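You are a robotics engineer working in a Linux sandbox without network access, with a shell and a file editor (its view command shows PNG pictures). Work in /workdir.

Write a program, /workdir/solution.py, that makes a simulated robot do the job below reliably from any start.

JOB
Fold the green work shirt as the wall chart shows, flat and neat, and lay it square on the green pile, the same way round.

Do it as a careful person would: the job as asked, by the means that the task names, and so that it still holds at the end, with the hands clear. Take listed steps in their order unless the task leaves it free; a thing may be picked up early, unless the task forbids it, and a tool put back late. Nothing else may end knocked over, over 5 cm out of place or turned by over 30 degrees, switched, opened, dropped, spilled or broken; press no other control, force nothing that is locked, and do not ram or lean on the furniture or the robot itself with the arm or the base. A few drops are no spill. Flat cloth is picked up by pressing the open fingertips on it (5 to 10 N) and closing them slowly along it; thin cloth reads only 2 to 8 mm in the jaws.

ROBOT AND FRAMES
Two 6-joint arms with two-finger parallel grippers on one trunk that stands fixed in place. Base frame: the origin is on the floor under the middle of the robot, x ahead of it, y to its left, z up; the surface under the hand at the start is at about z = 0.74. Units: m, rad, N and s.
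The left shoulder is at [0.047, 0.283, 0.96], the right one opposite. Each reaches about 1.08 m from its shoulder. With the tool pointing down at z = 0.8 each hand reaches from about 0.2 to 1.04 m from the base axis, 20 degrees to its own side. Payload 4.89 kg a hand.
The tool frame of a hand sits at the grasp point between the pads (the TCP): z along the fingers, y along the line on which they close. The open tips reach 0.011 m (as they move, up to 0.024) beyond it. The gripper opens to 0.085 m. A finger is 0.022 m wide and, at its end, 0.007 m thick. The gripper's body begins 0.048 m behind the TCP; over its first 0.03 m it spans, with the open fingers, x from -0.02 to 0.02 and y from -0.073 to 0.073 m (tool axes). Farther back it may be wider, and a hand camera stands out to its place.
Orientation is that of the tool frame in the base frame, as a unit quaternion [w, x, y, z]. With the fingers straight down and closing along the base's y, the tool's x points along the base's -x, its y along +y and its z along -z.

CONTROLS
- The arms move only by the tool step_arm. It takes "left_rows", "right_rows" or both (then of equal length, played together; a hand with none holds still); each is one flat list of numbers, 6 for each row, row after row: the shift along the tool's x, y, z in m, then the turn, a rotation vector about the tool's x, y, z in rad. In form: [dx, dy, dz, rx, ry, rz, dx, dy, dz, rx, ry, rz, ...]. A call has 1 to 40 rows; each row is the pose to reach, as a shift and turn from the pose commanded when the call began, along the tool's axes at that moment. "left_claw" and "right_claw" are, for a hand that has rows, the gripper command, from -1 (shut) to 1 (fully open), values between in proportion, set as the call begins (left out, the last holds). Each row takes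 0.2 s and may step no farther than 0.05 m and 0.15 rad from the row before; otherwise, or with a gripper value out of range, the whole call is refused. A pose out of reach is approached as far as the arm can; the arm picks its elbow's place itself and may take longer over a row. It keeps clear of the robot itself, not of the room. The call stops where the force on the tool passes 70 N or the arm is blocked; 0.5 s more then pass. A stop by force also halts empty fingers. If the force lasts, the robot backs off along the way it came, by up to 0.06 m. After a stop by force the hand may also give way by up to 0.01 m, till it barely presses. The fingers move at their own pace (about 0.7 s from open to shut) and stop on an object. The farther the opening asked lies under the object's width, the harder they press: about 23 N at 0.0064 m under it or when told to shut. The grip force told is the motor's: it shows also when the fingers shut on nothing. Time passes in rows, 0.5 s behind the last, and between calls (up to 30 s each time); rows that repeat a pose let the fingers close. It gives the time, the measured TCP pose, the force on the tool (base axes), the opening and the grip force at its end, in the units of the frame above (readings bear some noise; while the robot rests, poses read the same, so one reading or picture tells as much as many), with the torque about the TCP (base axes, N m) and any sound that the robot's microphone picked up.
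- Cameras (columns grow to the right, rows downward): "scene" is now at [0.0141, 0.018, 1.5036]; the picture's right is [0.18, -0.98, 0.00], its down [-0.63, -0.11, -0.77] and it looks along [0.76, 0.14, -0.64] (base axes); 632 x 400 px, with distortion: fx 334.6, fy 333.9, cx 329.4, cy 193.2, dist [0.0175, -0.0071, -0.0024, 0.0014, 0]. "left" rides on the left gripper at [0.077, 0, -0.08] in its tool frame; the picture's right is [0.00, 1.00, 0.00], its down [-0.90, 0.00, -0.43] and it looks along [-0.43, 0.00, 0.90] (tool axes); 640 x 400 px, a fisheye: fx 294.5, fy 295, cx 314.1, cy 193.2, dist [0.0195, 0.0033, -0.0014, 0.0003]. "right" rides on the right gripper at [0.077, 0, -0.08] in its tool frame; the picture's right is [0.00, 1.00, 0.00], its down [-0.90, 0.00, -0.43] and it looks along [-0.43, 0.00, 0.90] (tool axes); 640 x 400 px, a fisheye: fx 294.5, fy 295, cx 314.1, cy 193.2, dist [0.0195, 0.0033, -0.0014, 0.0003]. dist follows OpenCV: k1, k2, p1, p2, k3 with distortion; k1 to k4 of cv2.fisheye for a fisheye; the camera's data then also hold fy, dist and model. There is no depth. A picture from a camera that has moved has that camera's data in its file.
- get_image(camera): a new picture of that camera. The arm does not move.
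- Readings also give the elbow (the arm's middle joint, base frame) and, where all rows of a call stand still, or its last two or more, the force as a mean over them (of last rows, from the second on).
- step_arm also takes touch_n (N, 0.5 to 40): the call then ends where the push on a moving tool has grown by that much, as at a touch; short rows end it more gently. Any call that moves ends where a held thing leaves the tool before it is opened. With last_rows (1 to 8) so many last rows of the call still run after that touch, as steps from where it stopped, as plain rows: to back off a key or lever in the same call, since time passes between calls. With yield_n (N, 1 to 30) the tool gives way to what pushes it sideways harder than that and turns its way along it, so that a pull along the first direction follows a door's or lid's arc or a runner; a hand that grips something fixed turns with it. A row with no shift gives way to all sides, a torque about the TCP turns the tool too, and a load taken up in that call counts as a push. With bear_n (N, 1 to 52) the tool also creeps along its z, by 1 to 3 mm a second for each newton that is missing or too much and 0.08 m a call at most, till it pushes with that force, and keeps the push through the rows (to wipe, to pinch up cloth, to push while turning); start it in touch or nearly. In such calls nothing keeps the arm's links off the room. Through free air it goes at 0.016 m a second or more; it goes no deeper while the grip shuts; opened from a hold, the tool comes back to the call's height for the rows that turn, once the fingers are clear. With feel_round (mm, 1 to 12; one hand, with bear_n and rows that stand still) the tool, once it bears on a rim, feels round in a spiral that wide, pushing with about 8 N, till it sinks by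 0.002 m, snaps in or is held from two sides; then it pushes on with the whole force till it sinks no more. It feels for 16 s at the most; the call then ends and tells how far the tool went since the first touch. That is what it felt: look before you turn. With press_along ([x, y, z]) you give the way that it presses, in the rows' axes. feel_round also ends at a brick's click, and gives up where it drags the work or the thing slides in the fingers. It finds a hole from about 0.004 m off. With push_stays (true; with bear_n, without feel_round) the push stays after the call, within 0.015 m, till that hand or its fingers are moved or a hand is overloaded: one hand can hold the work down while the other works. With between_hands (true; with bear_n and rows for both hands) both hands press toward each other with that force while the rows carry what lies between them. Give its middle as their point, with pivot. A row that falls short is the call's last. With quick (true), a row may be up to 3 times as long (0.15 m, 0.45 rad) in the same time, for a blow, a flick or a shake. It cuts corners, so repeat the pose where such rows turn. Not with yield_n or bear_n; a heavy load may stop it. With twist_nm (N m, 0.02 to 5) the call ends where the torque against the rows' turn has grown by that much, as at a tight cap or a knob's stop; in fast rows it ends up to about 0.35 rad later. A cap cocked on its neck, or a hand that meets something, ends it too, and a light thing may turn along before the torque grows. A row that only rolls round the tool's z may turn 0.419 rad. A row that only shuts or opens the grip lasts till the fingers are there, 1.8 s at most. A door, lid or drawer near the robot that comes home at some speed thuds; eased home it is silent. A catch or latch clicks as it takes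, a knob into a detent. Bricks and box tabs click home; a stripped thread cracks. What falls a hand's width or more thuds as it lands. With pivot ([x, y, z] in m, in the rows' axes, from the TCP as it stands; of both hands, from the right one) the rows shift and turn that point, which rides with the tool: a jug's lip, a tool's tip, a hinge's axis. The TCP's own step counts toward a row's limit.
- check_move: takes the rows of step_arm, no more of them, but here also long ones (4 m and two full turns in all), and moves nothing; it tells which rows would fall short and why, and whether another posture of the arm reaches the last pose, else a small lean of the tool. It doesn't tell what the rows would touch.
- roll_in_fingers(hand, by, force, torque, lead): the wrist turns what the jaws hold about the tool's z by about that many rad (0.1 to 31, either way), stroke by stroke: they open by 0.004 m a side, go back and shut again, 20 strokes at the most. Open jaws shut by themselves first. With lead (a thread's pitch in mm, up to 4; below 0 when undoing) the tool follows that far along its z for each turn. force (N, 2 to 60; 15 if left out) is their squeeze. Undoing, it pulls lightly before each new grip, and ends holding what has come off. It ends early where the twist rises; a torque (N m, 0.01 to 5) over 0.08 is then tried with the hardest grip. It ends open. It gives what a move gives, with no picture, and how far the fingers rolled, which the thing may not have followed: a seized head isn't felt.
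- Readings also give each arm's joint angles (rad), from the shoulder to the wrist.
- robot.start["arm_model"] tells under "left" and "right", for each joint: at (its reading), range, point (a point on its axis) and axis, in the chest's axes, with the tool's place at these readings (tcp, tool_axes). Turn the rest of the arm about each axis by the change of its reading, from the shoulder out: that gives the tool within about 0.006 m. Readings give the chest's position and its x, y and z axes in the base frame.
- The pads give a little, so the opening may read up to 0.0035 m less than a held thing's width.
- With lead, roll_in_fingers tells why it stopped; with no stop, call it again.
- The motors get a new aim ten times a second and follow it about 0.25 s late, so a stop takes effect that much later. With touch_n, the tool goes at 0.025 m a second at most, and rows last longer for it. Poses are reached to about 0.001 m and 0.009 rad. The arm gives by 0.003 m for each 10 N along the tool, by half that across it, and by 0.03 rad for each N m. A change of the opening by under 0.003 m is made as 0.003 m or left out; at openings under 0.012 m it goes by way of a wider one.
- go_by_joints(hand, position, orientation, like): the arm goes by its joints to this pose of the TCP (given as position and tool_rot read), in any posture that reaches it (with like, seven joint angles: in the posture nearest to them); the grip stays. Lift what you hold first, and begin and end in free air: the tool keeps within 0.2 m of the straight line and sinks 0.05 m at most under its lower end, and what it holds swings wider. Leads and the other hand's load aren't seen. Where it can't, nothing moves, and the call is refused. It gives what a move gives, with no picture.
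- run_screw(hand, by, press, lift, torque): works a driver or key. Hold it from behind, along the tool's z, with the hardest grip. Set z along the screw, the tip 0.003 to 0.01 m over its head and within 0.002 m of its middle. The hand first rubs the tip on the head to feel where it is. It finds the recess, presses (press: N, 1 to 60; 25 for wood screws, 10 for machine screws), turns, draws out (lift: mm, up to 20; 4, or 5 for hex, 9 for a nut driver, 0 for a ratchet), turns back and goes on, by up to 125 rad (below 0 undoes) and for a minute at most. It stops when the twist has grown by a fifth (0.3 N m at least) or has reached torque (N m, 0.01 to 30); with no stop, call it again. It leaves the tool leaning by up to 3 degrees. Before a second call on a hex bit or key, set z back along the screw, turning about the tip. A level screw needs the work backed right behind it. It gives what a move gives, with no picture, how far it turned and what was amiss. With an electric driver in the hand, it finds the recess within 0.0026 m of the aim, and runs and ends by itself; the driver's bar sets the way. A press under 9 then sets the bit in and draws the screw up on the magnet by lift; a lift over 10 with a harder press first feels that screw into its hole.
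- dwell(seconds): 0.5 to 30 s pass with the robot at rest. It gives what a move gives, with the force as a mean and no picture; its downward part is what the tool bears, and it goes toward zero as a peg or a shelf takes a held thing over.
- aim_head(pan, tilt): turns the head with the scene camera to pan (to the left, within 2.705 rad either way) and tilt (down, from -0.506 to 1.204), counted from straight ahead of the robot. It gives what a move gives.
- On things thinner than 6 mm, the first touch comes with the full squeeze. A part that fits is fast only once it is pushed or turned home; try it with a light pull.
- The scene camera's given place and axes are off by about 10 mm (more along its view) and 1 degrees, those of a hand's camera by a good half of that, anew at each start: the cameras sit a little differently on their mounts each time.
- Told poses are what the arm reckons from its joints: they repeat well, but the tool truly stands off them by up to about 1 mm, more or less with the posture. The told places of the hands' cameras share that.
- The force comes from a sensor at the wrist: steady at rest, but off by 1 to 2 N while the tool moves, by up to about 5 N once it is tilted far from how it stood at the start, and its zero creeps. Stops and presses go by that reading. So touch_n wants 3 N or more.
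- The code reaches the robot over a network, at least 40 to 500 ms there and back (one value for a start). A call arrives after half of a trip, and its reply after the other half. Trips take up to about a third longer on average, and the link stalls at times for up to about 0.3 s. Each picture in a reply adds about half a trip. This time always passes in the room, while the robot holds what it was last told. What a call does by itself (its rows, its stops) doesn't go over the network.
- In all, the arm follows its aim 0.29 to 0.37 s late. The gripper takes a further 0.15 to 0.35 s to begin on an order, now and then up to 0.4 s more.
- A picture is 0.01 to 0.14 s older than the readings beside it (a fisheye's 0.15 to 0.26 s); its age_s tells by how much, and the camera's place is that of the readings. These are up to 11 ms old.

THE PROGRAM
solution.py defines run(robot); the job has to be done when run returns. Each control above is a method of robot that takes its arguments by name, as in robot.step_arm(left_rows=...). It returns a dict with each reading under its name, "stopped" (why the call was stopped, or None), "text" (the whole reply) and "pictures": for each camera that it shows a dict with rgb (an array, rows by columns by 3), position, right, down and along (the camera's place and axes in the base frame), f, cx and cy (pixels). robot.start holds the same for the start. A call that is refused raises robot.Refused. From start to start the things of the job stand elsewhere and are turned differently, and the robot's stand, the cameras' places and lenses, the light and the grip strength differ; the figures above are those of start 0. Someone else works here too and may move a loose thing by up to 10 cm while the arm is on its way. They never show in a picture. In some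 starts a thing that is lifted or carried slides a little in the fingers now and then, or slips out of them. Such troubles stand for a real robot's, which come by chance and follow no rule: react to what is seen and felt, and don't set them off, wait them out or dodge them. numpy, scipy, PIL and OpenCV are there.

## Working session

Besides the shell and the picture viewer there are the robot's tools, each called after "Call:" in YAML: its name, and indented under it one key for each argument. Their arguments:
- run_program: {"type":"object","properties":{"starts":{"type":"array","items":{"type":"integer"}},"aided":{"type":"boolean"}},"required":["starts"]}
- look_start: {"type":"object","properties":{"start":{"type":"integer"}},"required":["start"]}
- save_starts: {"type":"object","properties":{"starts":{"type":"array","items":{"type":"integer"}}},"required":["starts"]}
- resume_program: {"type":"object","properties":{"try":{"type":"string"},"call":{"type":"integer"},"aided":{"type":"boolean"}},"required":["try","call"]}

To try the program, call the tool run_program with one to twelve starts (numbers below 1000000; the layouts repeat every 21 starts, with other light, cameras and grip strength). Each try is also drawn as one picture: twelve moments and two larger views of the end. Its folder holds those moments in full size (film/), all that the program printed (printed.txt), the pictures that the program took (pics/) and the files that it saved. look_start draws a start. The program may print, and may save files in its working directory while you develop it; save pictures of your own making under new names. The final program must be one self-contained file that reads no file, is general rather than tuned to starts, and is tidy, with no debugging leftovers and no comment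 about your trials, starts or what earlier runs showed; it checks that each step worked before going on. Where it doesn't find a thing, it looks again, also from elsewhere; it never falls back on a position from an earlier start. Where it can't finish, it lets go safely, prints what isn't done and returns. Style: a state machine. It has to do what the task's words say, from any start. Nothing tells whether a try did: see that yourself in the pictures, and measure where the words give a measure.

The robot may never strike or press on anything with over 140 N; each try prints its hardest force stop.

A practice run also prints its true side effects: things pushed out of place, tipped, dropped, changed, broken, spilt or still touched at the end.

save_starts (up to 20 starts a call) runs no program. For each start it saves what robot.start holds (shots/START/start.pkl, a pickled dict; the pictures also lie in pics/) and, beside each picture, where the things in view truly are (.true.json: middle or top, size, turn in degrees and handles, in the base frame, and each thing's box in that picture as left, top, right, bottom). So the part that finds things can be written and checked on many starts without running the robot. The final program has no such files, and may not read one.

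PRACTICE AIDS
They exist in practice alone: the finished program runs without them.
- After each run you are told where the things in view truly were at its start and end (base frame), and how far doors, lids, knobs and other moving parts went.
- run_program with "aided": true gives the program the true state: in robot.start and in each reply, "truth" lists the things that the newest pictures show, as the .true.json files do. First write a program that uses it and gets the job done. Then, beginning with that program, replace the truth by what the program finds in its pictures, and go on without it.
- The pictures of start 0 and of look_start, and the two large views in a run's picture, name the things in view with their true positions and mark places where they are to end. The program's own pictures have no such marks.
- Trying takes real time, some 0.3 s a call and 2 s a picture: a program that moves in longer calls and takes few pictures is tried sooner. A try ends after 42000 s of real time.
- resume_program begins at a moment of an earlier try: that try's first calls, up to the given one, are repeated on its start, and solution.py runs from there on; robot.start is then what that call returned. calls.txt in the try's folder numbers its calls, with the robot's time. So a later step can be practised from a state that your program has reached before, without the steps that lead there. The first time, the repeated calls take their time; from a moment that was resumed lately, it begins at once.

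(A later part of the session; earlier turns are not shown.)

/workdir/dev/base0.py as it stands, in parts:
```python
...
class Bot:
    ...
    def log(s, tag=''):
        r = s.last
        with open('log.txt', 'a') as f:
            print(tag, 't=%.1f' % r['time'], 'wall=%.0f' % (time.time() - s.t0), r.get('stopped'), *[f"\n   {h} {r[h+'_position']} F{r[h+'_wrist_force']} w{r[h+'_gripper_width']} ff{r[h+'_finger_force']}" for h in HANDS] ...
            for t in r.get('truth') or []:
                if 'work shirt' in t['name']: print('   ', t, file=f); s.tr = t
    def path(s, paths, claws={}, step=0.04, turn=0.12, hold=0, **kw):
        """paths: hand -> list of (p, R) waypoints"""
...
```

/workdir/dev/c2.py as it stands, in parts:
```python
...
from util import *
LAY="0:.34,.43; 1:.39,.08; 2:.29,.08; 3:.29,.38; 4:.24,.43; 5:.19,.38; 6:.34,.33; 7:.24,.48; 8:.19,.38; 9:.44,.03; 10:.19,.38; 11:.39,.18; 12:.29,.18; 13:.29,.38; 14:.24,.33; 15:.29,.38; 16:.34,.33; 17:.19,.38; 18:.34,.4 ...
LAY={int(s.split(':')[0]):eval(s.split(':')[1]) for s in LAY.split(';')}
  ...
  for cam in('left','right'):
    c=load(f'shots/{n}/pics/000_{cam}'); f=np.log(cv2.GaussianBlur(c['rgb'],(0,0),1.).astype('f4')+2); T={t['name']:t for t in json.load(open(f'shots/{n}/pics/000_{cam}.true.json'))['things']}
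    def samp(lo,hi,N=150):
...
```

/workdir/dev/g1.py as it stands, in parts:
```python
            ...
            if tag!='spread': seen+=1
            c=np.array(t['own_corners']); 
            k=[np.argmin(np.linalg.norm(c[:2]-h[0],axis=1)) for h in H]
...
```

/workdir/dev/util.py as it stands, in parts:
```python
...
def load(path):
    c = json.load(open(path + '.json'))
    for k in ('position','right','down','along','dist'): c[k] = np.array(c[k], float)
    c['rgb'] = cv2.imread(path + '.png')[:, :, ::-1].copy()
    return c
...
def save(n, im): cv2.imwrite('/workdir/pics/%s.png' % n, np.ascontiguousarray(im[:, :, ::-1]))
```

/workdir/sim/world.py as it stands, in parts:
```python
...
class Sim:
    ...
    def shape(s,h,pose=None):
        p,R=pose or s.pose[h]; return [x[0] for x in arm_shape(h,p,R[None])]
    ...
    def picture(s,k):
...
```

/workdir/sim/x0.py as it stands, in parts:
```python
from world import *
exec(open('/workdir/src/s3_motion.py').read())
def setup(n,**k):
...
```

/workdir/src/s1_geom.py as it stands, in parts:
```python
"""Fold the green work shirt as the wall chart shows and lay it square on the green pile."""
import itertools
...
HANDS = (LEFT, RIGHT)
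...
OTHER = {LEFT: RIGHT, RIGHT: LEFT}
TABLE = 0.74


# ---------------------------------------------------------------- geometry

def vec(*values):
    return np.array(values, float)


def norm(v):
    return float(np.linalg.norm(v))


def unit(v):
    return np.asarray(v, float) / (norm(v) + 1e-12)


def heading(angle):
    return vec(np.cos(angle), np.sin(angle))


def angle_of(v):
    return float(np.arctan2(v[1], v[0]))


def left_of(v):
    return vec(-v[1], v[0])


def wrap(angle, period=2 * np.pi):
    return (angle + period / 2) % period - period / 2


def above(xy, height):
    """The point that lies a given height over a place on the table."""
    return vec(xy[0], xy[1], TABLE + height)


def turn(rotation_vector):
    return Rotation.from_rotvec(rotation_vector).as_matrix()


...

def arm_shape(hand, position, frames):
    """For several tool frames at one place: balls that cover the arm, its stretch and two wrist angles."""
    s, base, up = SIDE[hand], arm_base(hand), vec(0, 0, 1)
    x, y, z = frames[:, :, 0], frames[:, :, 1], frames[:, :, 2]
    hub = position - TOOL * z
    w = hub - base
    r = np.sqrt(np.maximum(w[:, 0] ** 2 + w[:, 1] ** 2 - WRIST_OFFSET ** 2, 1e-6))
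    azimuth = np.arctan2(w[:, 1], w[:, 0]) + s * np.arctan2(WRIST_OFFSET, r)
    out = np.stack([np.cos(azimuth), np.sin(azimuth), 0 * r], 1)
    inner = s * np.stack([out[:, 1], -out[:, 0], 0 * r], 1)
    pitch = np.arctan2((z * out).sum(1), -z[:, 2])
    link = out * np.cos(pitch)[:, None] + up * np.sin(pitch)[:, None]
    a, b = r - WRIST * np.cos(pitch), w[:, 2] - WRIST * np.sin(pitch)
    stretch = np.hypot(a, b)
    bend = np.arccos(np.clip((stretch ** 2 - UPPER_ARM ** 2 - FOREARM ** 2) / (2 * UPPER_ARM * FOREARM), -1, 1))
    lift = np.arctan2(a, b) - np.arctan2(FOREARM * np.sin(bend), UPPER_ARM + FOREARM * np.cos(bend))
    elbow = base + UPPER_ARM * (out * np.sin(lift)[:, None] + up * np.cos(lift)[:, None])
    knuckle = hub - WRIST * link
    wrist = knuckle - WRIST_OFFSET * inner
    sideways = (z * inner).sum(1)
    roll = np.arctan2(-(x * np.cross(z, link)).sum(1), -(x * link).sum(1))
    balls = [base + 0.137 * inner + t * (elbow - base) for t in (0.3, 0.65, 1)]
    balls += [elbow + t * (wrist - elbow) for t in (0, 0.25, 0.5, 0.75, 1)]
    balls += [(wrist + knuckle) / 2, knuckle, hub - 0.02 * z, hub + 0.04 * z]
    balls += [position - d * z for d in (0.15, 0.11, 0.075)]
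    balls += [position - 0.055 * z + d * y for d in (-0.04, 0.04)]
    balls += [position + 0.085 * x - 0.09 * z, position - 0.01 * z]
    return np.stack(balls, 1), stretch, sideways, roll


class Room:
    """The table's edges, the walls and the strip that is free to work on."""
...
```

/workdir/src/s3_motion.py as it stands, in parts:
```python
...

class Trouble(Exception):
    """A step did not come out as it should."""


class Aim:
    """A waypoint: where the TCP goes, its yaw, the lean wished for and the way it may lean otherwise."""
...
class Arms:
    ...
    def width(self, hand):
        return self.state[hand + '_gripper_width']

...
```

```bash
cd /workdir && cat > src/s2_vision.py <<'E'


# ---------------------------------------------------------------- seeing

CELL = 0.0025
UNKNOWN, BARE, GREEN, PALE = range(4)
CLOTH_HEIGHT = 0.005


def cells(low, high, cell=CELL):
    """A grid of places on the table; the first index runs along x."""
    ranges = (np.arange(a, b, cell, dtype='f4') for a, b in zip(low, high))
    return np.stack(np.meshgrid(*ranges, indexing='ij'), -1)


def disc(radius):
    return cv2.getStructuringElement(cv2.MORPH_ELLIPSE, (2 * radius + 1, 2 * radius + 1))


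def opened(mask, radius):
    return cv2.morphologyEx(mask.astype('u1'), cv2.MORPH_OPEN, disc(radius)) > 0


def closed(mask, radius):
    return cv2.morphologyEx(mask.astype('u1'), cv2.MORPH_CLOSE, disc(radius)) > 0


def grown(mask, radius):
    return cv2.dilate(mask.astype('u1'), disc(radius)) > 0


def blobs(mask, least):
    """The connected parts of a mask that have at least so many cells, the largest first."""
    _, labels, stats, _ = cv2.connectedComponentsWithStats(mask.astype('u1'))
    sizes = stats[1:, cv2.CC_STAT_AREA]
    return [labels == 1 + i for i in np.argsort(-sizes) if sizes[i] >= least]


def border(mask):
    """The cells along the outer border of a mask's largest part, in order."""
    contours, _ = cv2.findContours(mask.astype('u1'), cv2.RETR_EXTERNAL, cv2.CHAIN_APPROX_NONE)
    return max(contours, key=cv2.contourArea)[:, 0]


def filled(mask):
    return cv2.fillPoly(np.zeros(mask.shape, 'u1'), [border(mask)], 1) > 0


class Box:
    """A rectangle on the table: its middle, the way its length points, its length and its width."""

    def __init__(self, middle, angle, length, width):
        self.middle, self.angle, self.length, self.width = np.asarray(middle, float), angle, length, width
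        self.along = heading(angle)
        self.across = left_of(self.along)

    def at(self, along, across):
        return self.middle + along * self.along + across * self.across

    def local(self, points):
        return (points - self.middle) @ np.array([self.along, self.across]).T

    def covers(self, points, margin=0.0):
        local = abs(self.local(points))
        return (local[..., 0] < self.length / 2 + margin) & (local[..., 1] < self.width / 2 + margin)

    def corners(self):
        return np.array([self.at(a * self.length / 2, b * self.width / 2) for a in (-1, 1) for b in (-1, 1)])


class View:
    """A picture whose pixels are sorted into bare wood, green cloth and pale print."""

    def __init__(self, camera, picture, mount, wood=None):
        self.camera, self.picture = camera, picture
        self.remount(mount)
        red, green, blue = cv2.split(np.log(cv2.GaussianBlur(picture['rgb'], (0, 0), 0.8).astype('f4') + 2))
        self.light, tint = green, np.dstack([red - green, green - blue, green])
        if wood is None:
            samples = self.sample(tint, cells((0.5, -0.4), (0.9, 0.2), 0.01), 0.0).reshape(-1, 3)
            wood = np.median(samples[(samples[:, 0] > 0) & (samples[:, 2] > 4)], axis=0)
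        self.wood = wood
        redder, yellower, lighter = cv2.split(tint - wood.astype('f4'))
        self.kinds = np.select([(redder < -0.26) & (yellower > -0.25) & (green > 2.5),
                                (abs(redder - 0.035) < 0.105) & (abs(yellower - 0.09) < 0.18) & (lighter > -0.75),
                                (redder < -0.07) & (yellower > -0.25) & (lighter > -0.35)],
                               [GREEN, BARE, PALE], UNKNOWN).astype('u1')

    def pose(self, mount):
        """The camera's place and axes, given by how much it is shifted and turned on its mount."""
        axes = np.array([self.picture[name] for name in ('right', 'down', 'along')])
        return self.picture['position'] + mount[:3] @ axes, turn(mount[3:]) @ axes

    def remount(self, mount):
        self.place, self.axes = self.pose(mount)

    def pixels(self, points):
        lens, k = self.picture, np.asarray(self.picture['dist'], 'f4')
        x, y, z = np.moveaxis((points - self.place.astype('f4')) @ self.axes.T.astype('f4'), -1, 0)
        if lens['model'] == 'fisheye':
            r = np.sqrt(x * x + y * y) + 1e-9
            angle = np.arctan2(r, z)
            t, seen = angle * angle, angle < 1.05
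            scale = angle * (1 + t * (k[0] + t * (k[1] + t * (k[2] + t * k[3])))) / r
            u, v = x * scale, y * scale
        else:
            x, y = x / np.maximum(z, 1e-3), y / np.maximum(z, 1e-3)
            t = x * x + y * y
            scale, seen = 1 + t * (k[0] + t * (k[1] + t * k[4])), (z > 0) & (t < 2.2)
            u = x * scale + 2 * k[2] * x * y + k[3] * (t + 2 * x * x)
            v = y * scale + 2 * k[3] * x * y + k[2] * (t + 2 * y * y)
        return (np.where(seen, u * lens['f'] + lens['cx'], -9).astype('f4'),
                np.where(seen, v * lens['fy'] + lens['cy'], -9).astype('f4'))

    def sample(self, image, grid, height):
        """What an image of this view shows at a grid's places, at a height over the table."""
        u, v = self.pixels(np.dstack([grid, np.full(grid.shape[:2], TABLE + height, 'f4')]))
        return cv2.remap(image, u, v, cv2.INTER_NEAREST if image.dtype == np.uint8 else cv2.INTER_LINEAR)

    def lifted(self, points, height, to):
        """Where the lines of sight to points at one height pass another height."""
        over = self.place[2] - TABLE
        return self.place[:2] + (points - self.place[:2]) * ((over - to) / (over - height))

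    def plan(self, grid, height):
        return self.sample(self.kinds, grid, height)


def grain(view, grid):
    """The wood's grain as a view shows it, and where it shows any."""
    steep = np.linalg.norm(grid - view.place[:2], axis=2) < 1.25 * (view.place[2] - TABLE)
    valid = (~grown(~closed(view.plan(grid, 0.0) == BARE, 1), 4) & steep).astype('f4')
    light = view.sample(view.light, grid, 0.0) * valid

    def mean(sigma):
        return cv2.GaussianBlur(light, (0, 0), sigma) / (cv2.GaussianBlur(valid, (0, 0), sigma) + 1e-6)
    return np.clip(mean(1.0) - mean(5.0), -0.03, 0.03) * valid, valid


def grain_matches(first, second, reach, half=24):
    """Patches of grain that two views share: (cell, shift in cells, weight matrix) for each."""
    (a, a_valid), (b, b_valid) = first, second
    shared = cv2.blur(a_valid * b_valid, (2 * half, 2 * half))
    rim = half + reach
    for i, j in itertools.product(range(rim, a.shape[0] - rim, 28), range(rim, a.shape[1] - rim, 28)):
        if shared[i, j] < 0.85:
            continue
        score = cv2.matchTemplate(b[i - rim:i + rim, j - rim:j + rim], a[i - half:i + half, j - half:j + half],
                                  cv2.TM_CCOEFF_NORMED)
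        p, q = np.unravel_index(score.argmax(), score.shape)
        if score[p, q] < 0.45 or min(p, q) < 1 or max(p, q) > 2 * reach - 1:
            continue
        s = score[p - 1:p + 2, q - 1:q + 2].astype(float)
        mixed = (s[0, 2] + s[2, 0] - s[0, 0] - s[2, 2]) / 4
        bend = np.array([[2 * s[1, 1] - s[0, 1] - s[2, 1], mixed], [mixed, 2 * s[1, 1] - s[1, 0] - s[1, 2]]])
        if np.linalg.eigvalsh(bend)[0] > 0.003:
            offset = np.linalg.solve(bend, [(s[2, 1] - s[0, 1]) / 2, (s[1, 2] - s[1, 0]) / 2])
            yield (i, j), vec(p, q) - reach + offset, np.linalg.cholesky(bend / (1.1 - s[1, 1])).T


def calibrate(views, mounts):
    """Find how the hand cameras really sit, so that all views agree about the wood's grain."""
    grid = cells((0.15, -0.9), (1.25, 0.65))
    spread = np.tile(np.repeat([0.004, 0.007], 3), 2)
    for reach in (9, 4):
        grains = [grain(view, grid) for view in views]
        matches = [(m, n, grid[cell], grid[cell] + shift * CELL, weight)
                   for m, n in itertools.combinations(range(len(views)), 2)
                   for cell, shift, weight in grain_matches(grains[m], grains[n], reach)]
        if len(matches) < 10:
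            return False
        m, n, here, there, weights = (np.array(column) for column in zip(*matches))
        rays = [np.array([views[v].axes @ (above(p, 0.0) - views[v].place) for v, p in zip(which, points)])
                for which, points in ((m, here), (n, there))]

        def misfit(guess):
            trial = dict(zip(HANDS, (guess * spread).reshape(2, 6)))
            places, axes = (np.array(column) for column in zip(*(v.pose(trial[v.camera]) for v in views)))
            hits = []
            for which, ray in zip((m, n), rays):
                way = np.einsum('ni,nij->nj', ray, axes[which])
                hits.append(places[which, :2] + way[:, :2] * (TABLE - places[which, 2:]) / way[:, 2:])
            return np.r_[np.einsum('nij,nj->ni', weights, (hits[0] - hits[1]) / CELL).ravel() * 2, guess * 0.5]
        guess = np.concatenate([mounts[hand] for hand in HANDS]) / spread
        for loss in ('soft_l1', 'cauchy'):
            guess = least_squares(misfit, guess, loss=loss, max_nfev=25).x
        mounts.update(zip(HANDS, (guess * spread).reshape(2, 6)))
        for view in views:
            view.remount(mounts[view.camera])
    return True
E
cat > dev/v1.py <<'E'
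import sys,glob,json,time; sys.path.insert(0,'/workdir/dev')
from util import load,save
exec(open('/workdir/src/s1_geom.py').read()+open('/workdir/src/s2_vision.py').read())
def views_of(d,pat='*'):
    V=[];W={}
    for f in sorted(glob.glob(d+f'/pics/{pat}_left.png')+glob.glob(d+f'/pics/{pat}_right.png')):
        cam=f[:-4].split('_')[-1]; v=View(cam,load(f[:-4]),np.zeros(6),W.get(cam)); W[cam]=v.wood; v.name=f.split('/')[-1][:-4]; V.append(v)
    return V
PAL=np.array([[0,0,0],[200,140,70],[0,200,0],[255,255,255]],'u1')
if __name__=='__main__':
    ims=[]
    for n in (19,16,7,10):
        V=views_of(f'runs/005_start{n}')
        ims.append(np.hstack([cv2.resize(PAL[v.kinds][::-1,::-1],(384,240),interpolation=cv2.INTER_AREA) for v in V[:5]]))
        for sub in (V,V[:5],V[2:]):
            M={h:np.zeros(6) for h in HANDS}
            for v in sub: v.remount(M[v.camera])
            t=time.time(); ok=calibrate(sub,M); print(n,len(sub),ok,'%.1fs'%(time.time()-t),(M['left']*1000).round(1),(M['right']*1000).round(1))
    save('a',np.vstack(ims))
E
python dev/v1.py
```

```text
19 9 True 1.1s [ 2.7 -1.2 -6.1  6.2 -6.2  0.1] [ 6.  -6.7 -2.7  9.7 -0.1 -1.3]
19 5 True 0.5s [-1.1  1.1 -1.4 16.3 -2.2 -1.5] [ 2.9 -1.7 -1.  13.7  4.9 -1.8]
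19 7 True 0.8s [ 2.1 -0.7 -9.6 -0.7 -8.1  5. ] [ 4.2 -6.8 -5.   5.4 -1.3  5.2]
16 9 True 1.3s [  3.9  -1.4 -14.  -13.2 -14.    6.3] [-2.8  3.  -0.6 -3.5  0.9  4.6]
16 5 True 0.5s [  2.1   0.2 -12.6 -12.  -12.9   7.8] [-6.6  3.7  2.7 -0.  -4.7  1.1]
16 7 True 0.8s [  4.2   0.2 -12.5 -14.3 -13.3   9.1] [-4.4  5.5  0.5 -4.4 -1.2  7.4]
7 7 True 0.6s [ 2.6  2.7  6.8 13.7  0.4  1. ] [-2.   0.7 -5.8  3.6  4.6 -0.9]
7 5 True 0.4s [ 1.7 -1.  11.6 28.   7.3 -2.7] [-1.7  0.5 -2.1  7.   8.  -5.3]
7 5 True 0.4s [ 4.7  4.2  3.3 10.3  0.6  4.4] [-2.9 -0.5 -8.9  5.1  4.4  2.5]
10 5 True 0.4s [ 2.4 -1.1 11.4 -6.6 -2.4 10.2] [-2.8  0.9 -3.9  2.  -3.4 15.2]
10 5 True 0.4s [ 2.4 -1.1 11.4 -6.6 -2.4 10.2] [-2.8  0.9 -3.9  2.  -3.4 15.2]
10 3 True 0.2s [-0.  -1.  12.   0.1 -4.6 -0.5] [ 0.   0.2 -2.2  3.4  0.1  3.4]
```

View /workdir/pics/a.png

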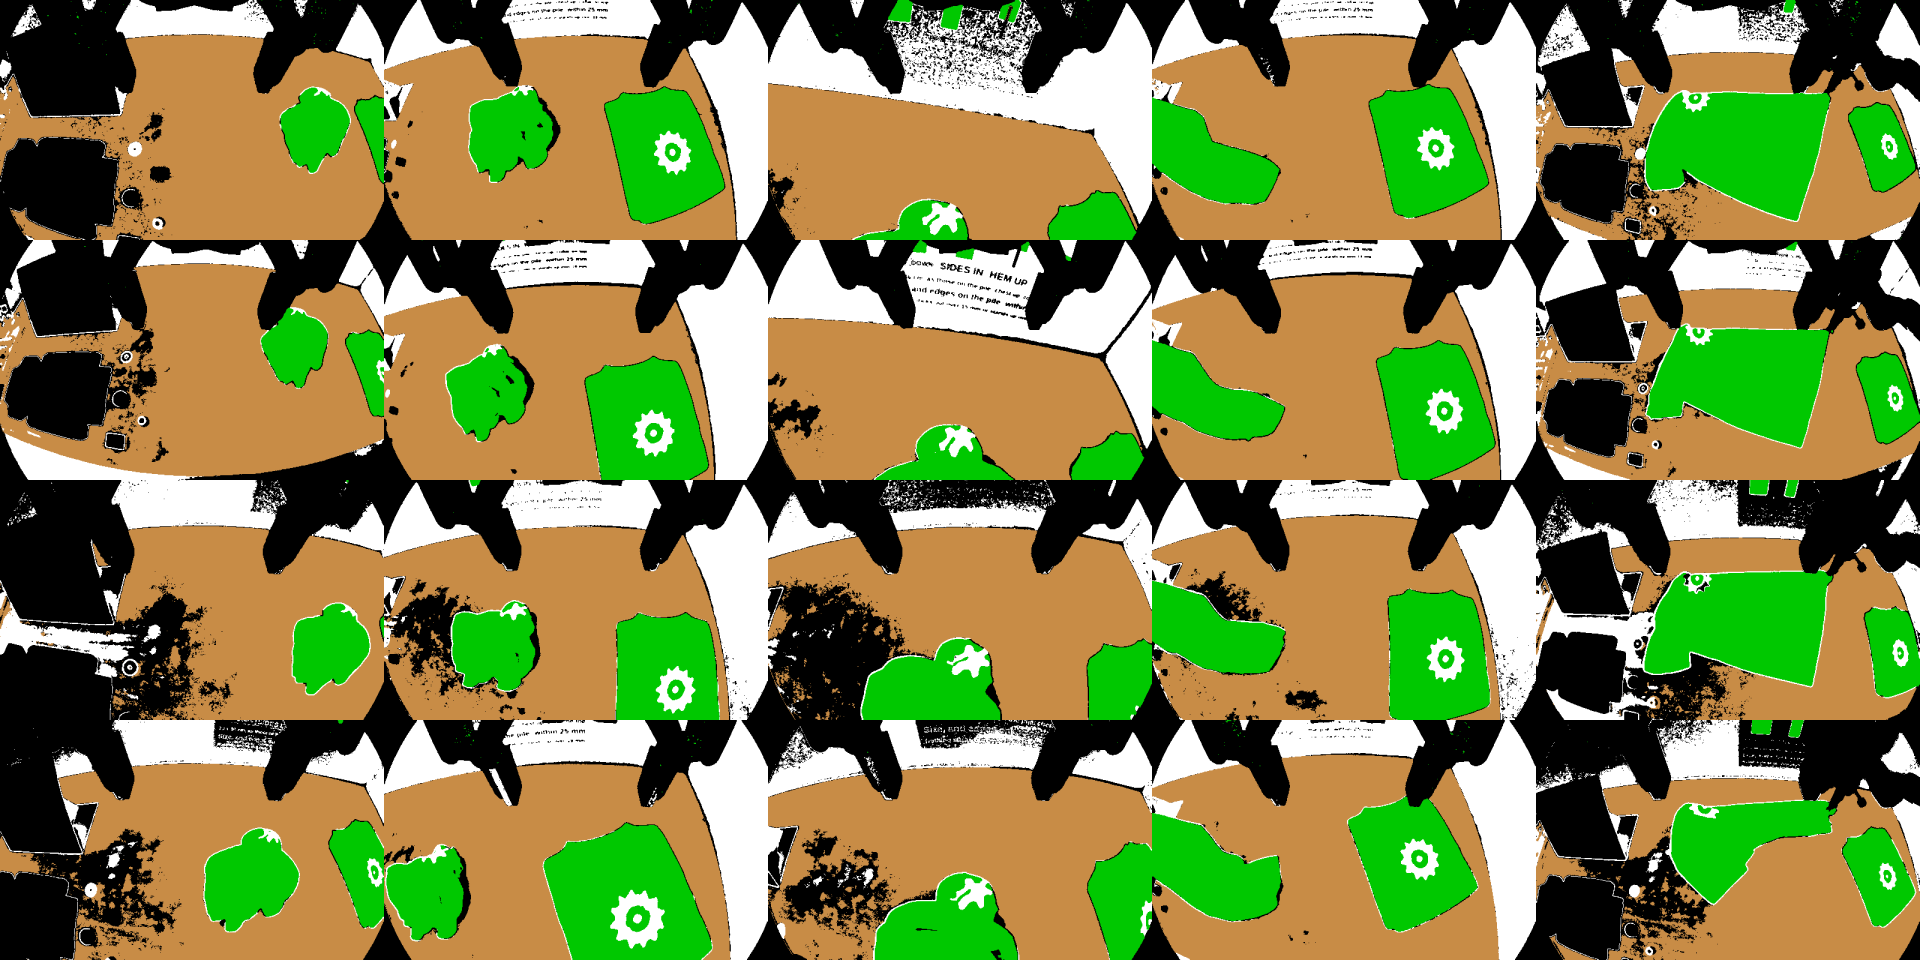

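```bash
cd /workdir && python - <<'E'
import re
s=open('src/s2_vision.py').read()
s=s.replace("UNKNOWN, BARE, GREEN, PALE = range(4)","UNSEEN, BARE, GREEN, PALE, THING = range(5)")
a=s.index("        self.kinds = np.select("); b=s.index("    def pose(self, mount)")
s=s[:a]+'''        by_fingers = np.arange(len(green))[:, None] > picture['cy'] + 20
        self.kinds = np.select([(redder < -0.26) & (yellower > -0.25) & (green > 2.5),
                                (abs(redder - 0.035) < 0.105) & (abs(yellower - 0.03) < 0.25) & (lighter > -0.75),
                                (redder < -0.07) & (yellower > -0.42) & (lighter > -0.35),
                                by_fingers & (lighter < -0.5)],
                               [GREEN, BARE, PALE, UNSEEN], THING).astype('u1')

'''+s[b:]
open('src/s2_vision.py','w').write(s)
E
cat > dev/v2.py <<'E'
exec(open('/workdir/dev/v1.py').read().split("if __name__")[0])
ims=[]
for n in (19,16,7,10,3,15):
    V=views_of(f'runs/005_start{n}'); M={h:np.zeros(6) for h in HANDS}; calibrate(V,M)
    T={t['name']:t for t in json.load(open(f'shots/{n}/pics/000_scene.true.json'))['things']}
    P=[t for t in json.load(open(f'shots/{n}/pics/000_right.true.json'))['things'] if 'folded' in t['name']]; p=max(P,key=lambda t:t['centre'][2]); print(p)
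    c=vec(*p['centre'][:2]); g=cells(c-.24,c+.24,.0015)
    v=[v for v in V if v.name.startswith('01') and v.camera=='right'][0]
    im=v.sample(v.picture['rgb'].astype('f4'),g,.039).astype('u1')[::-1,::-1].copy()
    B=Box(c,np.radians(p['yaw']+90),.372,.286); q=np.int32((c+.24-B.corners()[[0,1,3,2]])/.0015)[:,::-1]; cv2.polylines(im,[q.copy()],True,(255,0,0)); cv2.circle(im,(160,160),2,(255,0,0))
    v2=[v for v in V if v.name.startswith('02') and v.camera=='left'][0]; g2=cells((.3,-.4),(1.1,.5)); k=v2.plan(g2,.005); L=blobs(opened(k==PALE,2)&closed(k==GREEN,14),100)
    c2=g2[L[0]].mean(0) if L else c; im2=v2.sample(v2.picture['rgb'].astype('f4'),cells(c2-.24,c2+.24,.0015),.005).astype('u1')[::-1,::-1]
    ims.append(np.vstack([im[:320,:320],im2[:320,:320]]))
    k=filled(blobs(opened(v.plan(g,.039)==PALE,2)&(np.linalg.norm(g-c,axis=2)<.09),100)[0]); m=g[k].mean(0); d=g[k]-m; th=np.arctan2(d[:,1],d[:,0])-B.angle
    sp=np.array([np.exp(1j*N*th).mean() for N in range(1,18)]); print(n,'off',((m-c)*1000).round(1),'area',k.sum()*.0015**2,'spec',(abs(sp)*1000).round(),'ph',np.degrees(np.angle(sp[abs(sp).argmax()]))/(abs(sp).argmax()+1))
save('a',np.hstack(ims))
E
python dev/v2.py
```

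```text
{'name': 'folded green shirt', 'centre': [0.685, -0.51, 0.769], 'size': [0.286, 0.372, 0.02], 'yaw': -79.0, 'tilt': 0, 'foot_top_z': [0.76, 0.779], 'box': [66, 21, 275, 260]}
19 off [-31.2  -1.8] area 0.00852075 spec [ 0. 19.  5.  9.  6.  1. 12.  4.  9. 24. 13. 83. 19. 14.  8.  3. 14.] ph -9.349057488531544
{'name': 'folded green shirt', 'centre': [0.626, -0.529, 0.769], 'size': [0.286, 0.372, 0.02], 'yaw': -79.0, 'tilt': 0, 'foot_top_z': [0.76, 0.779], 'box': [77, -44, 306, 208]}
16 off [-28.5  -6.2] area 0.00854775 spec [ 0. 15.  9.  9.  5.  2. 12.  3.  8. 20. 10. 89. 16.  8. 13.  5. 14.] ph -9.744518973002439
{'name': 'folded green shirt', 'centre': [0.503, -0.384, 0.769], 'size': [0.286, 0.372, 0.02], 'yaw': -91.0, 'tilt': 0, 'foot_top_z': [0.76, 0.779], 'box': [44, -68, 266, 182]}
7 off [-30.6  -4.6] area 0.0085275 spec [ 0. 18.  5.  9.  2.  2. 11.  6. 13. 21.  7. 86. 13.  7.  8.  2. 11.] ph -9.644993591086429
{'name': 'folded green shirt', 'centre': [0.56, -0.416, 0.769], 'size': [0.286, 0.372, 0.02], 'yaw': -70.0, 'tilt': 0, 'foot_top_z': [0.76, 0.779], 'box': [70, -83, 375, 229]}
10 off [-23.2 -11. ] area 0.00834975 spec [ 0. 14.  5. 10.  5.  3. 12.  8.  8. 25. 16. 84. 18.  9.  9.  7. 10.] ph -9.319561721909958
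{'name': 'folded green shirt', 'centre': [0.585, -0.416, 0.769], 'size': [0.286, 0.372, 0.02], 'yaw': -100.0, 'tilt': 0, 'foot_top_z': [0.76, 0.779], 'box': [75, -21, 298, 262]}
3 off [-39.7   3.3] area 0.008397 spec [ 1.  7. 19.  3.  7.  7.  4.  3.  1. 32. 24. 77.  6.  5. 14.  9.  3.] ph -9.038559728160449
{'name': 'folded green shirt', 'centre': [0.667, -0.446, 0.769], 'size': [0.286, 0.372, 0.02], 'yaw': -94.0, 'tilt': 0, 'foot_top_z': [0.76, 0.779], 'box': [100, 60, 307, 302]}
15 off [-30.8   4.7] area 0.0084825 spec [ 0. 26.  9.  5.  8.  2.  5. 10.  6. 24. 11. 83. 16. 12.  7.  4.  9.] ph -9.333506102489293
```

View /workdir/pics/a.png

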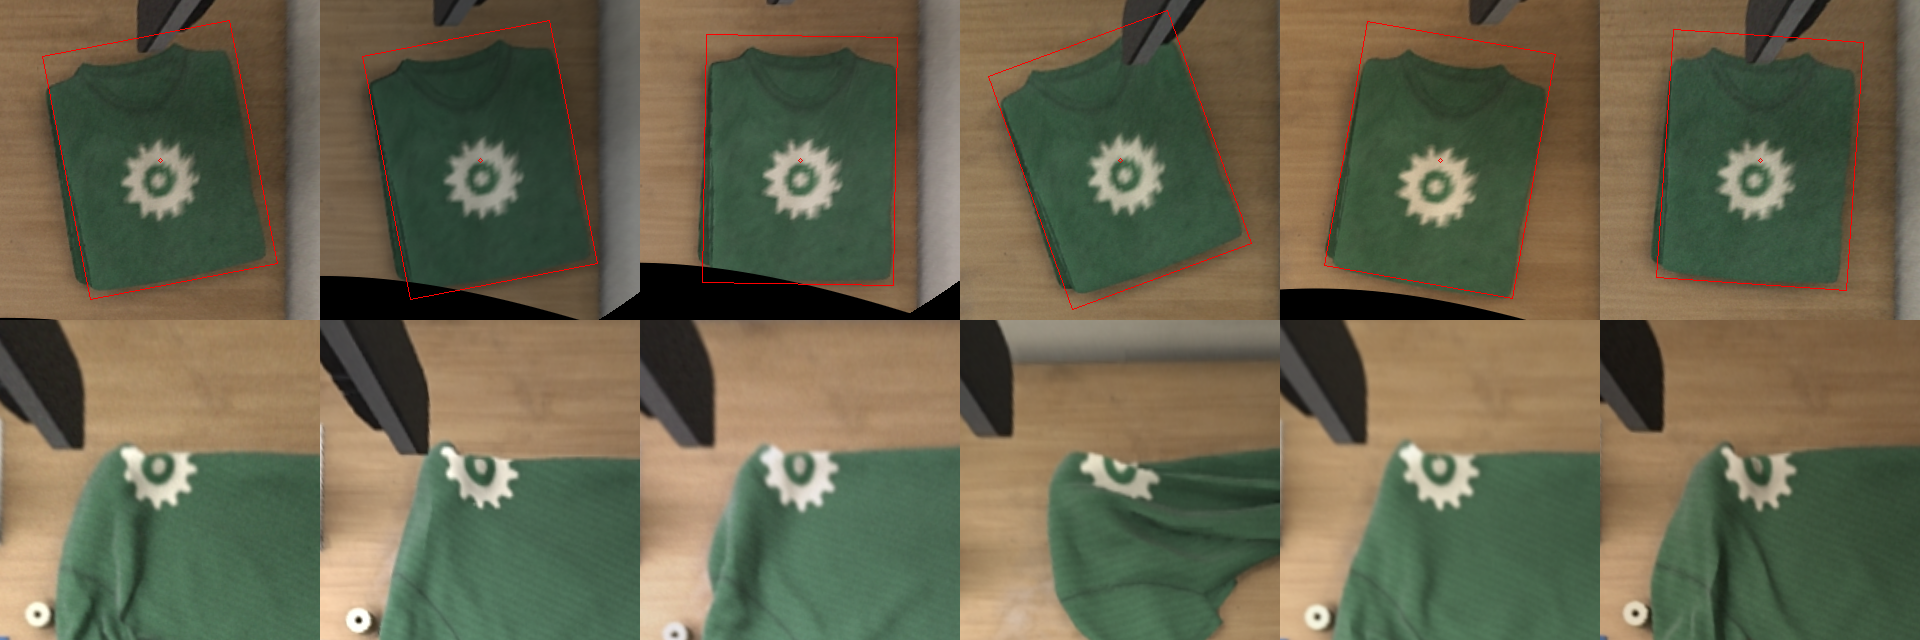

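```bash
cd /workdir && python - <<'E'
s=open('src/s2_vision.py').read()
s=s.replace('''                               [GREEN, BARE, PALE, UNSEEN], THING).astype('u1')
''','''                               [GREEN, BARE, PALE, UNSEEN], THING).astype('u1')
        self.kinds[(self.kinds == PALE) & grown(opened(self.kinds == BARE, 1), 2)] = THING
''')
s+='''

def find_room(views, room):
    """Fill in the table's edges from where bare wood is seen."""
    grid = cells((0.05, -1.3), (1.45, 0.9), 0.005)
    bare = blobs(opened(np.any([view.plan(grid, 0.0) == BARE for view in views], axis=0), 1), 4000)
    if not bare:
        return False
    x, y = grid[:, 0, 0], grid[0, :, 1]
    rows, columns = x[bare[0].sum(1) > 50], y[bare[0].sum(0) > 12]
    room.front, room.back, room.wall = float(rows[0]), float(rows[-1]), float(columns[0])
    return True


def find_clutter(views, room):
    """Fill in where the other things on the table begin, left of the pile."""
    grid = cells((room.front + 0.025, room.right + 0.3), (room.front + 0.66, room.right + 1.1), 0.005)
    plans = np.array([view.plan(grid, 0.003) for view in views])
    bare = opened((plans == BARE).any(0), 1)
    cloth = grown(opened((plans == GREEN).any(0) & ~bare, 2), 6)
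    things = blobs(opened(((plans >= PALE).sum(0) >= 2) & ~bare & ~cloth, 1), 10)
    points = np.vstack([grid[thing] for thing in things] + [grid[-1, -1]])
    room.left = float(points[:, 1].min())
    room.tall = max(float(points[points[:, 0] > room.front + 0.42, 1].min()) - 0.02, room.left)


class Print:
    """The gear on a shirt's chest: its middle, its height, and its turn (to within a tooth) if it lies whole."""

    TEETH, AREA = 12, 0.0085

    def __init__(self, middle, height, spin):
        self.middle, self.height, self.spin = middle, height, spin

    def angle_near(self, angle):
        return angle + wrap(self.spin - angle, 2 * np.pi / self.TEETH)


def prints_in(view, grid, height, allowed):
    """Pale patches amid green in one view: (merit, middle, gear phase or None) for each."""
    plan = view.plan(grid, height)
    found = []
    for patch in blobs(closed(opened(plan == PALE, 1), 3), 40)[:8]:
        shape = filled(patch)
        middle, area = grid[shape].mean(0), shape.sum() * CELL ** 2
        amid = (plan[grown(shape, 5) & ~grown(shape, 2)] == GREEN).mean()
        if area < 1.6 * Print.AREA and amid > 0.3 and allowed(middle):
            spokes = grid[grown(shape, 2) & (plan == PALE)] - middle
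            phase = np.exp(1j * Print.TEETH * np.arctan2(spokes[:, 1], spokes[:, 0])).mean()
            whole = amid > 0.9 and area > 0.65 * Print.AREA and abs(phase) > 0.03
            found.append((area * amid ** 2 * (1 + 3 * whole), middle, phase if whole else None))
    return found


def find_print(views, grid, height, allowed=lambda middle: True):
    """The best print on a grid, located by all the views that show it; None if there is none."""
    seen = [(max(found, key=lambda f: f[0]), view) for view in views
            for found in [prints_in(view, grid, height, allowed)] if found]
    if not seen:
        return None
    (top, anchor, phase), _ = max(seen, key=lambda s: s[0][0])
    seen = [(f, view) for f, view in seen if f[0] > 0.3 * top and norm(f[1] - anchor) < 0.1]
    weights = np.array([f[0] / top for f, _ in seen])[:, None]

    def sightings(at):
        return np.array([view.lifted(f[1], height, at) for f, view in seen])

    def middle(at):
        return (weights * sightings(at)).sum(0) / weights.sum()
    doubt = 0.012 if phase is None else 0.002
    at = min(np.arange(0.004, 0.15, 0.002),
             key=lambda h: (weights * (sightings(h) - middle(h)) ** 2).sum() / doubt ** 2 + ((h - height) / 0.02) ** 2)
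    spin = None if phase is None else np.angle(sum(f[2] for f, _ in seen if f[2] is not None)) / Print.TEETH
    return Print(middle(at), float(at), spin)


def footprint(views, grid, height):
    """Where a flat green thing of this height stands: no view sees wood at its foot or at its top."""
    plans = np.array([view.plan(grid, at) for view in views for at in (0.004, height - 0.004)])
    return opened((plans == GREEN).any(0) & ~(plans == BARE).any(0), 2)


def find_pile(views, grid):
    """The pile's top shirt as a box whose length points to the collar, with its print; None if unseen."""
    gear = find_print(views, grid, 0.04)
    if gear is None or gear.spin is None:
        return None
    grid = cells(gear.middle - 0.3, gear.middle + 0.3)
    stands = footprint(views, grid, gear.height) | (np.linalg.norm(grid - gear.middle, axis=2) < 0.09)

    def fit(angle):
        inside = Box(gear.middle, angle, 0.28, FOLDED_WIDTH - 0.015).covers(grid)
        beside = Box(gear.middle, angle, 0.28, FOLDED_WIDTH + 0.06).covers(grid) & ~inside
        return stands[inside].sum() - stands[beside].sum()
    angles = np.arange(-0.7, 0.7, 0.02)
    angle = float(angles[cv2.GaussianBlur(np.array([fit(a) for a in angles], float), (0, 0), 2).argmax()])
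    box = Box(gear.middle, angle, 0.5, 0.2)
    near, far = np.percentile(box.local(grid[stands & box.covers(grid)])[:, 0], [0.5, 99.8])
    pile = Box(box.at((near + far) / 2, 0.0), angle, far - near, FOLDED_WIDTH)
    pile.gear = gear
    return pile if abs(pile.length - FOLDED_LENGTH) < 0.05 else None


class Shape:
    """The shirt's outline on the table, merged from several views, without what the pile covers or hides."""

    def __init__(self, views, room, pile):
        grid = cells((room.front - 0.02, room.wall), (room.back - 0.01, room.left + 0.25))
        plans = np.array([view.plan(grid, CLOTH_HEIGHT) for view in views])
        bare, on_pile = (plans == BARE).any(0), pile.covers(grid, 0.025)
        for plan, view in zip(plans, views):
            plan[on_pile | pile.covers(view.lifted(grid, CLOTH_HEIGHT, pile.gear.height), 0.015)] = UNSEEN
        green = opened((plans == GREEN).any(0) & ~bare, 1)
        pale = (plans == PALE).any(0) & ~bare & grown(green, 12) & (grid[..., 1] < room.left - 0.01)
        parts = blobs(opened(closed(green | pale, 2) & ~bare, 1), 1500)
        if not parts:
            raise Unlike('the shirt is not in sight')
        mask = filled(max(parts, key=lambda part: (part & green).sum()))
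        columns, rows = border(mask).T
        self.views, self.grid, self.mask, self.points = views, grid, mask, grid[mask].astype(float)
        self.outline, self.free = grid[rows, columns].astype(float), grown(bare, 4)[rows, columns]
        self.middle, self.area = self.points.mean(0), len(self.points) * CELL ** 2

    def covers(self, point):
        i, j = np.round((point - self.grid[0, 0]) / CELL).astype(int)
        return 0 <= i < self.mask.shape[0] and 0 <= j < self.mask.shape[1] and bool(self.mask[i, j])

    def find_print(self, height):
        grid = cells(self.points.min(0) - 0.08, self.points.max(0) + 0.08)
        return find_print(self.views, grid, height,
                          lambda middle: np.linalg.norm(self.points - middle, axis=1).min() < 0.02)

    def tip(self, score, reach=0.05):
        """The free outline point where a score is highest, and the way into the cloth from there."""
        values = np.where(self.free, score(self.outline), -np.inf)
        if not np.isfinite(values.max()):
            raise Unlike('no free edge of the shirt is in sight')
        best = self.outline[values.argmax()]
        point = self.outline[(values > values.max() - 0.003) & (np.linalg.norm(self.outline - best, axis=1) < 0.03)].mean(0)
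        return point, unit(self.points[np.linalg.norm(self.points - point, axis=1) < reach].mean(0) - point)

    def profile(self, origin, along, outward, low, high):
        """How far the cloth reaches outward from a line, centimetre by centimetre along it."""
        t, r = (self.outline - origin) @ along, (self.outline - origin) @ outward
        rows = []
        for at in np.arange(low, high, 0.01):
            near = np.flatnonzero(abs(t - at) < 0.005)
            if len(near) and self.free[near[r[near].argmax()]]:
                rows.append((at, r[near].max() + CELL / 2))
        return np.array(rows).reshape(-1, 2)

    def edge(self, origin, along, outward, low, high):
        """The straight line that fits such a profile: (its point abreast of the origin, its direction)."""
        t, r = self.profile(origin, along, outward, low, high).T
        if len(t) < 6:
            raise Unlike('an edge of the shirt is not in sight')
        i, j = np.triu_indices(len(t), len(t) // 3)
        slope = np.median((r[j] - r[i]) / (t[j] - t[i]))
        return origin + outward * np.median(r - slope * t), unit(along + slope * outward)
'''
open('src/s2_vision.py','w').write(s)
s=open('src/s1_geom.py').read()
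s=s.replace('''TABLE = 0.74
''','''TABLE = 0.74

# The shirt, measured from its hem and its middle line, and its folded size.
HALF_HEM, PRINT_AT, SHOULDER_AT, COLLAR_AT = 0.2375, 0.479, 0.63, 0.665
FOLDED_WIDTH, FOLDED_LENGTH = 0.286, 0.357


class Trouble(Exception):
    """A move or a grip did not come out as it should."""


class Unlike(Exception):
    """The shirt does not lie as the next step needs it."""
''')
open('src/s1_geom.py','w').write(s)
s=open('src/s3_motion.py').read()
s=s.replace('''class Trouble(Exception):
    """A step did not come out as it should."""


''','')
open('src/s3_motion.py','w').write(s)
E
cat > dev/v3.py <<'E'
exec(open('/workdir/dev/v1.py').read().split("if __name__")[0])
LAY="0:.34,.43; 1:.39,.08; 2:.29,.08; 3:.29,.38; 4:.24,.43; 5:.19,.38; 6:.34,.33; 7:.24,.48; 8:.19,.38; 9:.44,.03; 10:.19,.38; 11:.39,.18; 12:.29,.18; 13:.29,.38; 14:.24,.33; 15:.29,.38; 16:.34,.33; 17:.19,.38; 18:.34,.43; 19:.34,.33; 20:.24,.33"
LAY={int(s.split(':')[0]):eval(s.split(':')[1]) for s in LAY.split(';')}
ims=[]
for n in (0,3,4,5,7,10,13,14,15,16,19):
    V=views_of(f'runs/005_start{n}'); M={h:np.zeros(6) for h in HANDS}; calibrate(V,M); r=Room(); t=time.time(); find_room(V,r)
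    P=[t for cam in('right','scene') for t in json.load(open(f'shots/{n}/pics/000_{cam}.true.json'))['things'] if 'folded' in t['name']]; p=max(P,key=lambda t:t['centre'][2])
    B=find_pile([v for v in V if v.name<'02'],cells((r.front,r.wall),(r.back,.2))); 
    if B is None: print(n,'no pile'); continue
    r.right=B.corners()[:,1].max(); find_clutter(V,r); xf,yp=LAY[n]; TB=Box(p['centre'][:2],np.radians(p['yaw']+90),1,1)
    print(n,'%.1fs'%(time.time()-t),'room',np.round([r.front-xf,r.back-xf-.8,r.wall-yp+1.054,r.left-yp,r.tall-yp],3),'pile',TB.local(B.middle).round(3),'len %.3f'%B.length,'ang %.1f spin %.1f h %.3f'%(np.degrees(B.angle-TB.angle),np.degrees(B.gear.angle_near(TB.angle)-TB.angle),B.gear.height),TB.local(B.gear.middle).round(3),end=' ')
    t=time.time(); S=Shape(V[:2]+[v for v in V if v.name[:3] in('003','004')],r,B); G=S.find_print(.025); tip,d=S.tip(lambda p:np.linalg.norm(p-G.middle,axis=1),.03)
    T=[t for t in json.load(open(f'shots/{n}/pics/000_scene.true.json'))['things'] if 'work shirt' in t['name']][0]; e=unit(vec(*T['neck'][:2])-T['own_corners'][0][:2]); F=np.array([e,left_of(e)])
    print('| logo',(F@(G.middle-T['neck'][:2])).round(3),'%.3f'%G.height,'tip',(F@(tip-T['own_corners'][0][:2])).round(3),'d %.0f'%np.degrees(angle_of(F@d)),'%.2fs'%(time.time()-t))
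    v=min(V[:2],key=lambda v:norm(v.place[:2]-tip)); a=np.arange(160,-160,-1)*.0005; g=(tip+e*.03+a[:,None,None]*e+a[None,:,None]*left_of(e)).astype('f4'); im=np.clip(v.sample(v.picture['rgb'].astype('f4'),g,.008)*1.5,0,255).astype('u1')
    px=lambda p:np.int32(160-((p-tip-e*.03)@F.T)[...,::-1]/.0005)
    cv2.polylines(im,[px(S.outline)],True,(255,255,0)); cv2.circle(im,tuple(px(tip)),3,(255,0,0))
    for k,q in enumerate(T['own_corners']): cv2.putText(im,str(k),tuple(px(vec(*q[:2]))),0,.5,(255,255,255)); cv2.circle(im,tuple(px(vec(*q[:2]))),2,(255,255,255))
    cv2.putText(im,str(n),(5,20),0,.6,(255,0,0)); ims.append(im)
while len(ims)%6: ims.append(ims[0]*0)
save('a',np.vstack([np.hstack(ims[i:i+6]) for i in range(0,len(ims),6)]))
E
python dev/v3.py
```

```text
0 0.2s room [ 0.005  0.005 -0.021  0.014  0.139] pile [-0.005  0.   ] len 0.337 ang -1.9 spin -9.3 h 0.036 [-0.028  0.001] | logo [-0.035 -0.029] 0.026 tip [ 0.002 -0.004] d -11 0.05s
3 0.2s room [-0.005 -0.005 -0.026  0.012  0.137] pile [-0.021 -0.005] len 0.342 ang -1.5 spin -9.4 h 0.038 [-0.041 -0.004] | logo [-0.04  -0.033] 0.026 tip [-0.008 -0.009] d -12 0.04s
4 0.1s room [ 0.01  -0.    -0.016  0.082  0.142] pile [-0.011  0.002] len 0.346 ang -0.3 spin -9.4 h 0.036 [-0.033  0.003] | logo [-0.036 -0.028] 0.046 tip [-0.005  0.   ] d -14 0.04s
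5 0.2s room [ 0.055  0.02  -0.021  0.069  0.134] pile [-0.004 -0.002] len 0.337 ang -1.1 spin -9.3 h 0.040 [-0.024 -0.002] | logo [-0.029 -0.03 ] 0.052 tip [ 0.005 -0.004] d -12 0.06s
7 0.2s room [ 0.005  0.01  -0.036  0.016  0.141] pile [-0.007 -0.007] len 0.352 ang -0.1 spin -9.7 h 0.036 [-0.03  -0.007] | logo [-0.036 -0.018] 0.036 tip [-0.001 -0.01 ] d -7 0.06s
10 0.2s room [ 0.05   0.005 -0.021  0.071  0.136] pile [-0.002 -0.006] len 0.349 ang -0.5 spin -9.0 h 0.034 [-0.025 -0.006] | logo [-0.035 -0.022] 0.054 tip [ 0.002 -0.008] d -6 0.04s
13 0.2s room [ 0.045 -0.    -0.021  0.16   0.16 ] pile [-0.01  -0.002] len 0.343 ang -1.3 spin -8.7 h 0.040 [-0.032 -0.001] | logo [-0.041 -0.031] 0.026 tip [-0.006 -0.007] d -6 0.04s
14 no pile
15 0.2s room [ 0.005  0.015 -0.021  0.02   0.145] pile [-0.007  0.001] len 0.339 ang -1.7 spin -9.5 h 0.038 [-0.031  0.002] | logo [-0.032 -0.023] 0.026 tip [ 0.001 -0.002] d -8 0.04s
16 0.2s room [-0.    -0.    -0.026  0.014  0.139] pile [-0.008 -0.003] len 0.348 ang -0.7 spin -9.7 h 0.036 [-0.029 -0.002] | logo [-0.032 -0.022] 0.040 tip [-0.002 -0.006] d -7 0.04s
19 0.2s room [ 0.005  0.005 -0.021  0.018  0.143] pile [-0.008  0.004] len 0.344 ang -0.7 spin -9.4 h 0.038 [-0.031  0.004] | logo [-0.034 -0.024] 0.052 tip [-0.003  0.001] d -20 0.04s
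```

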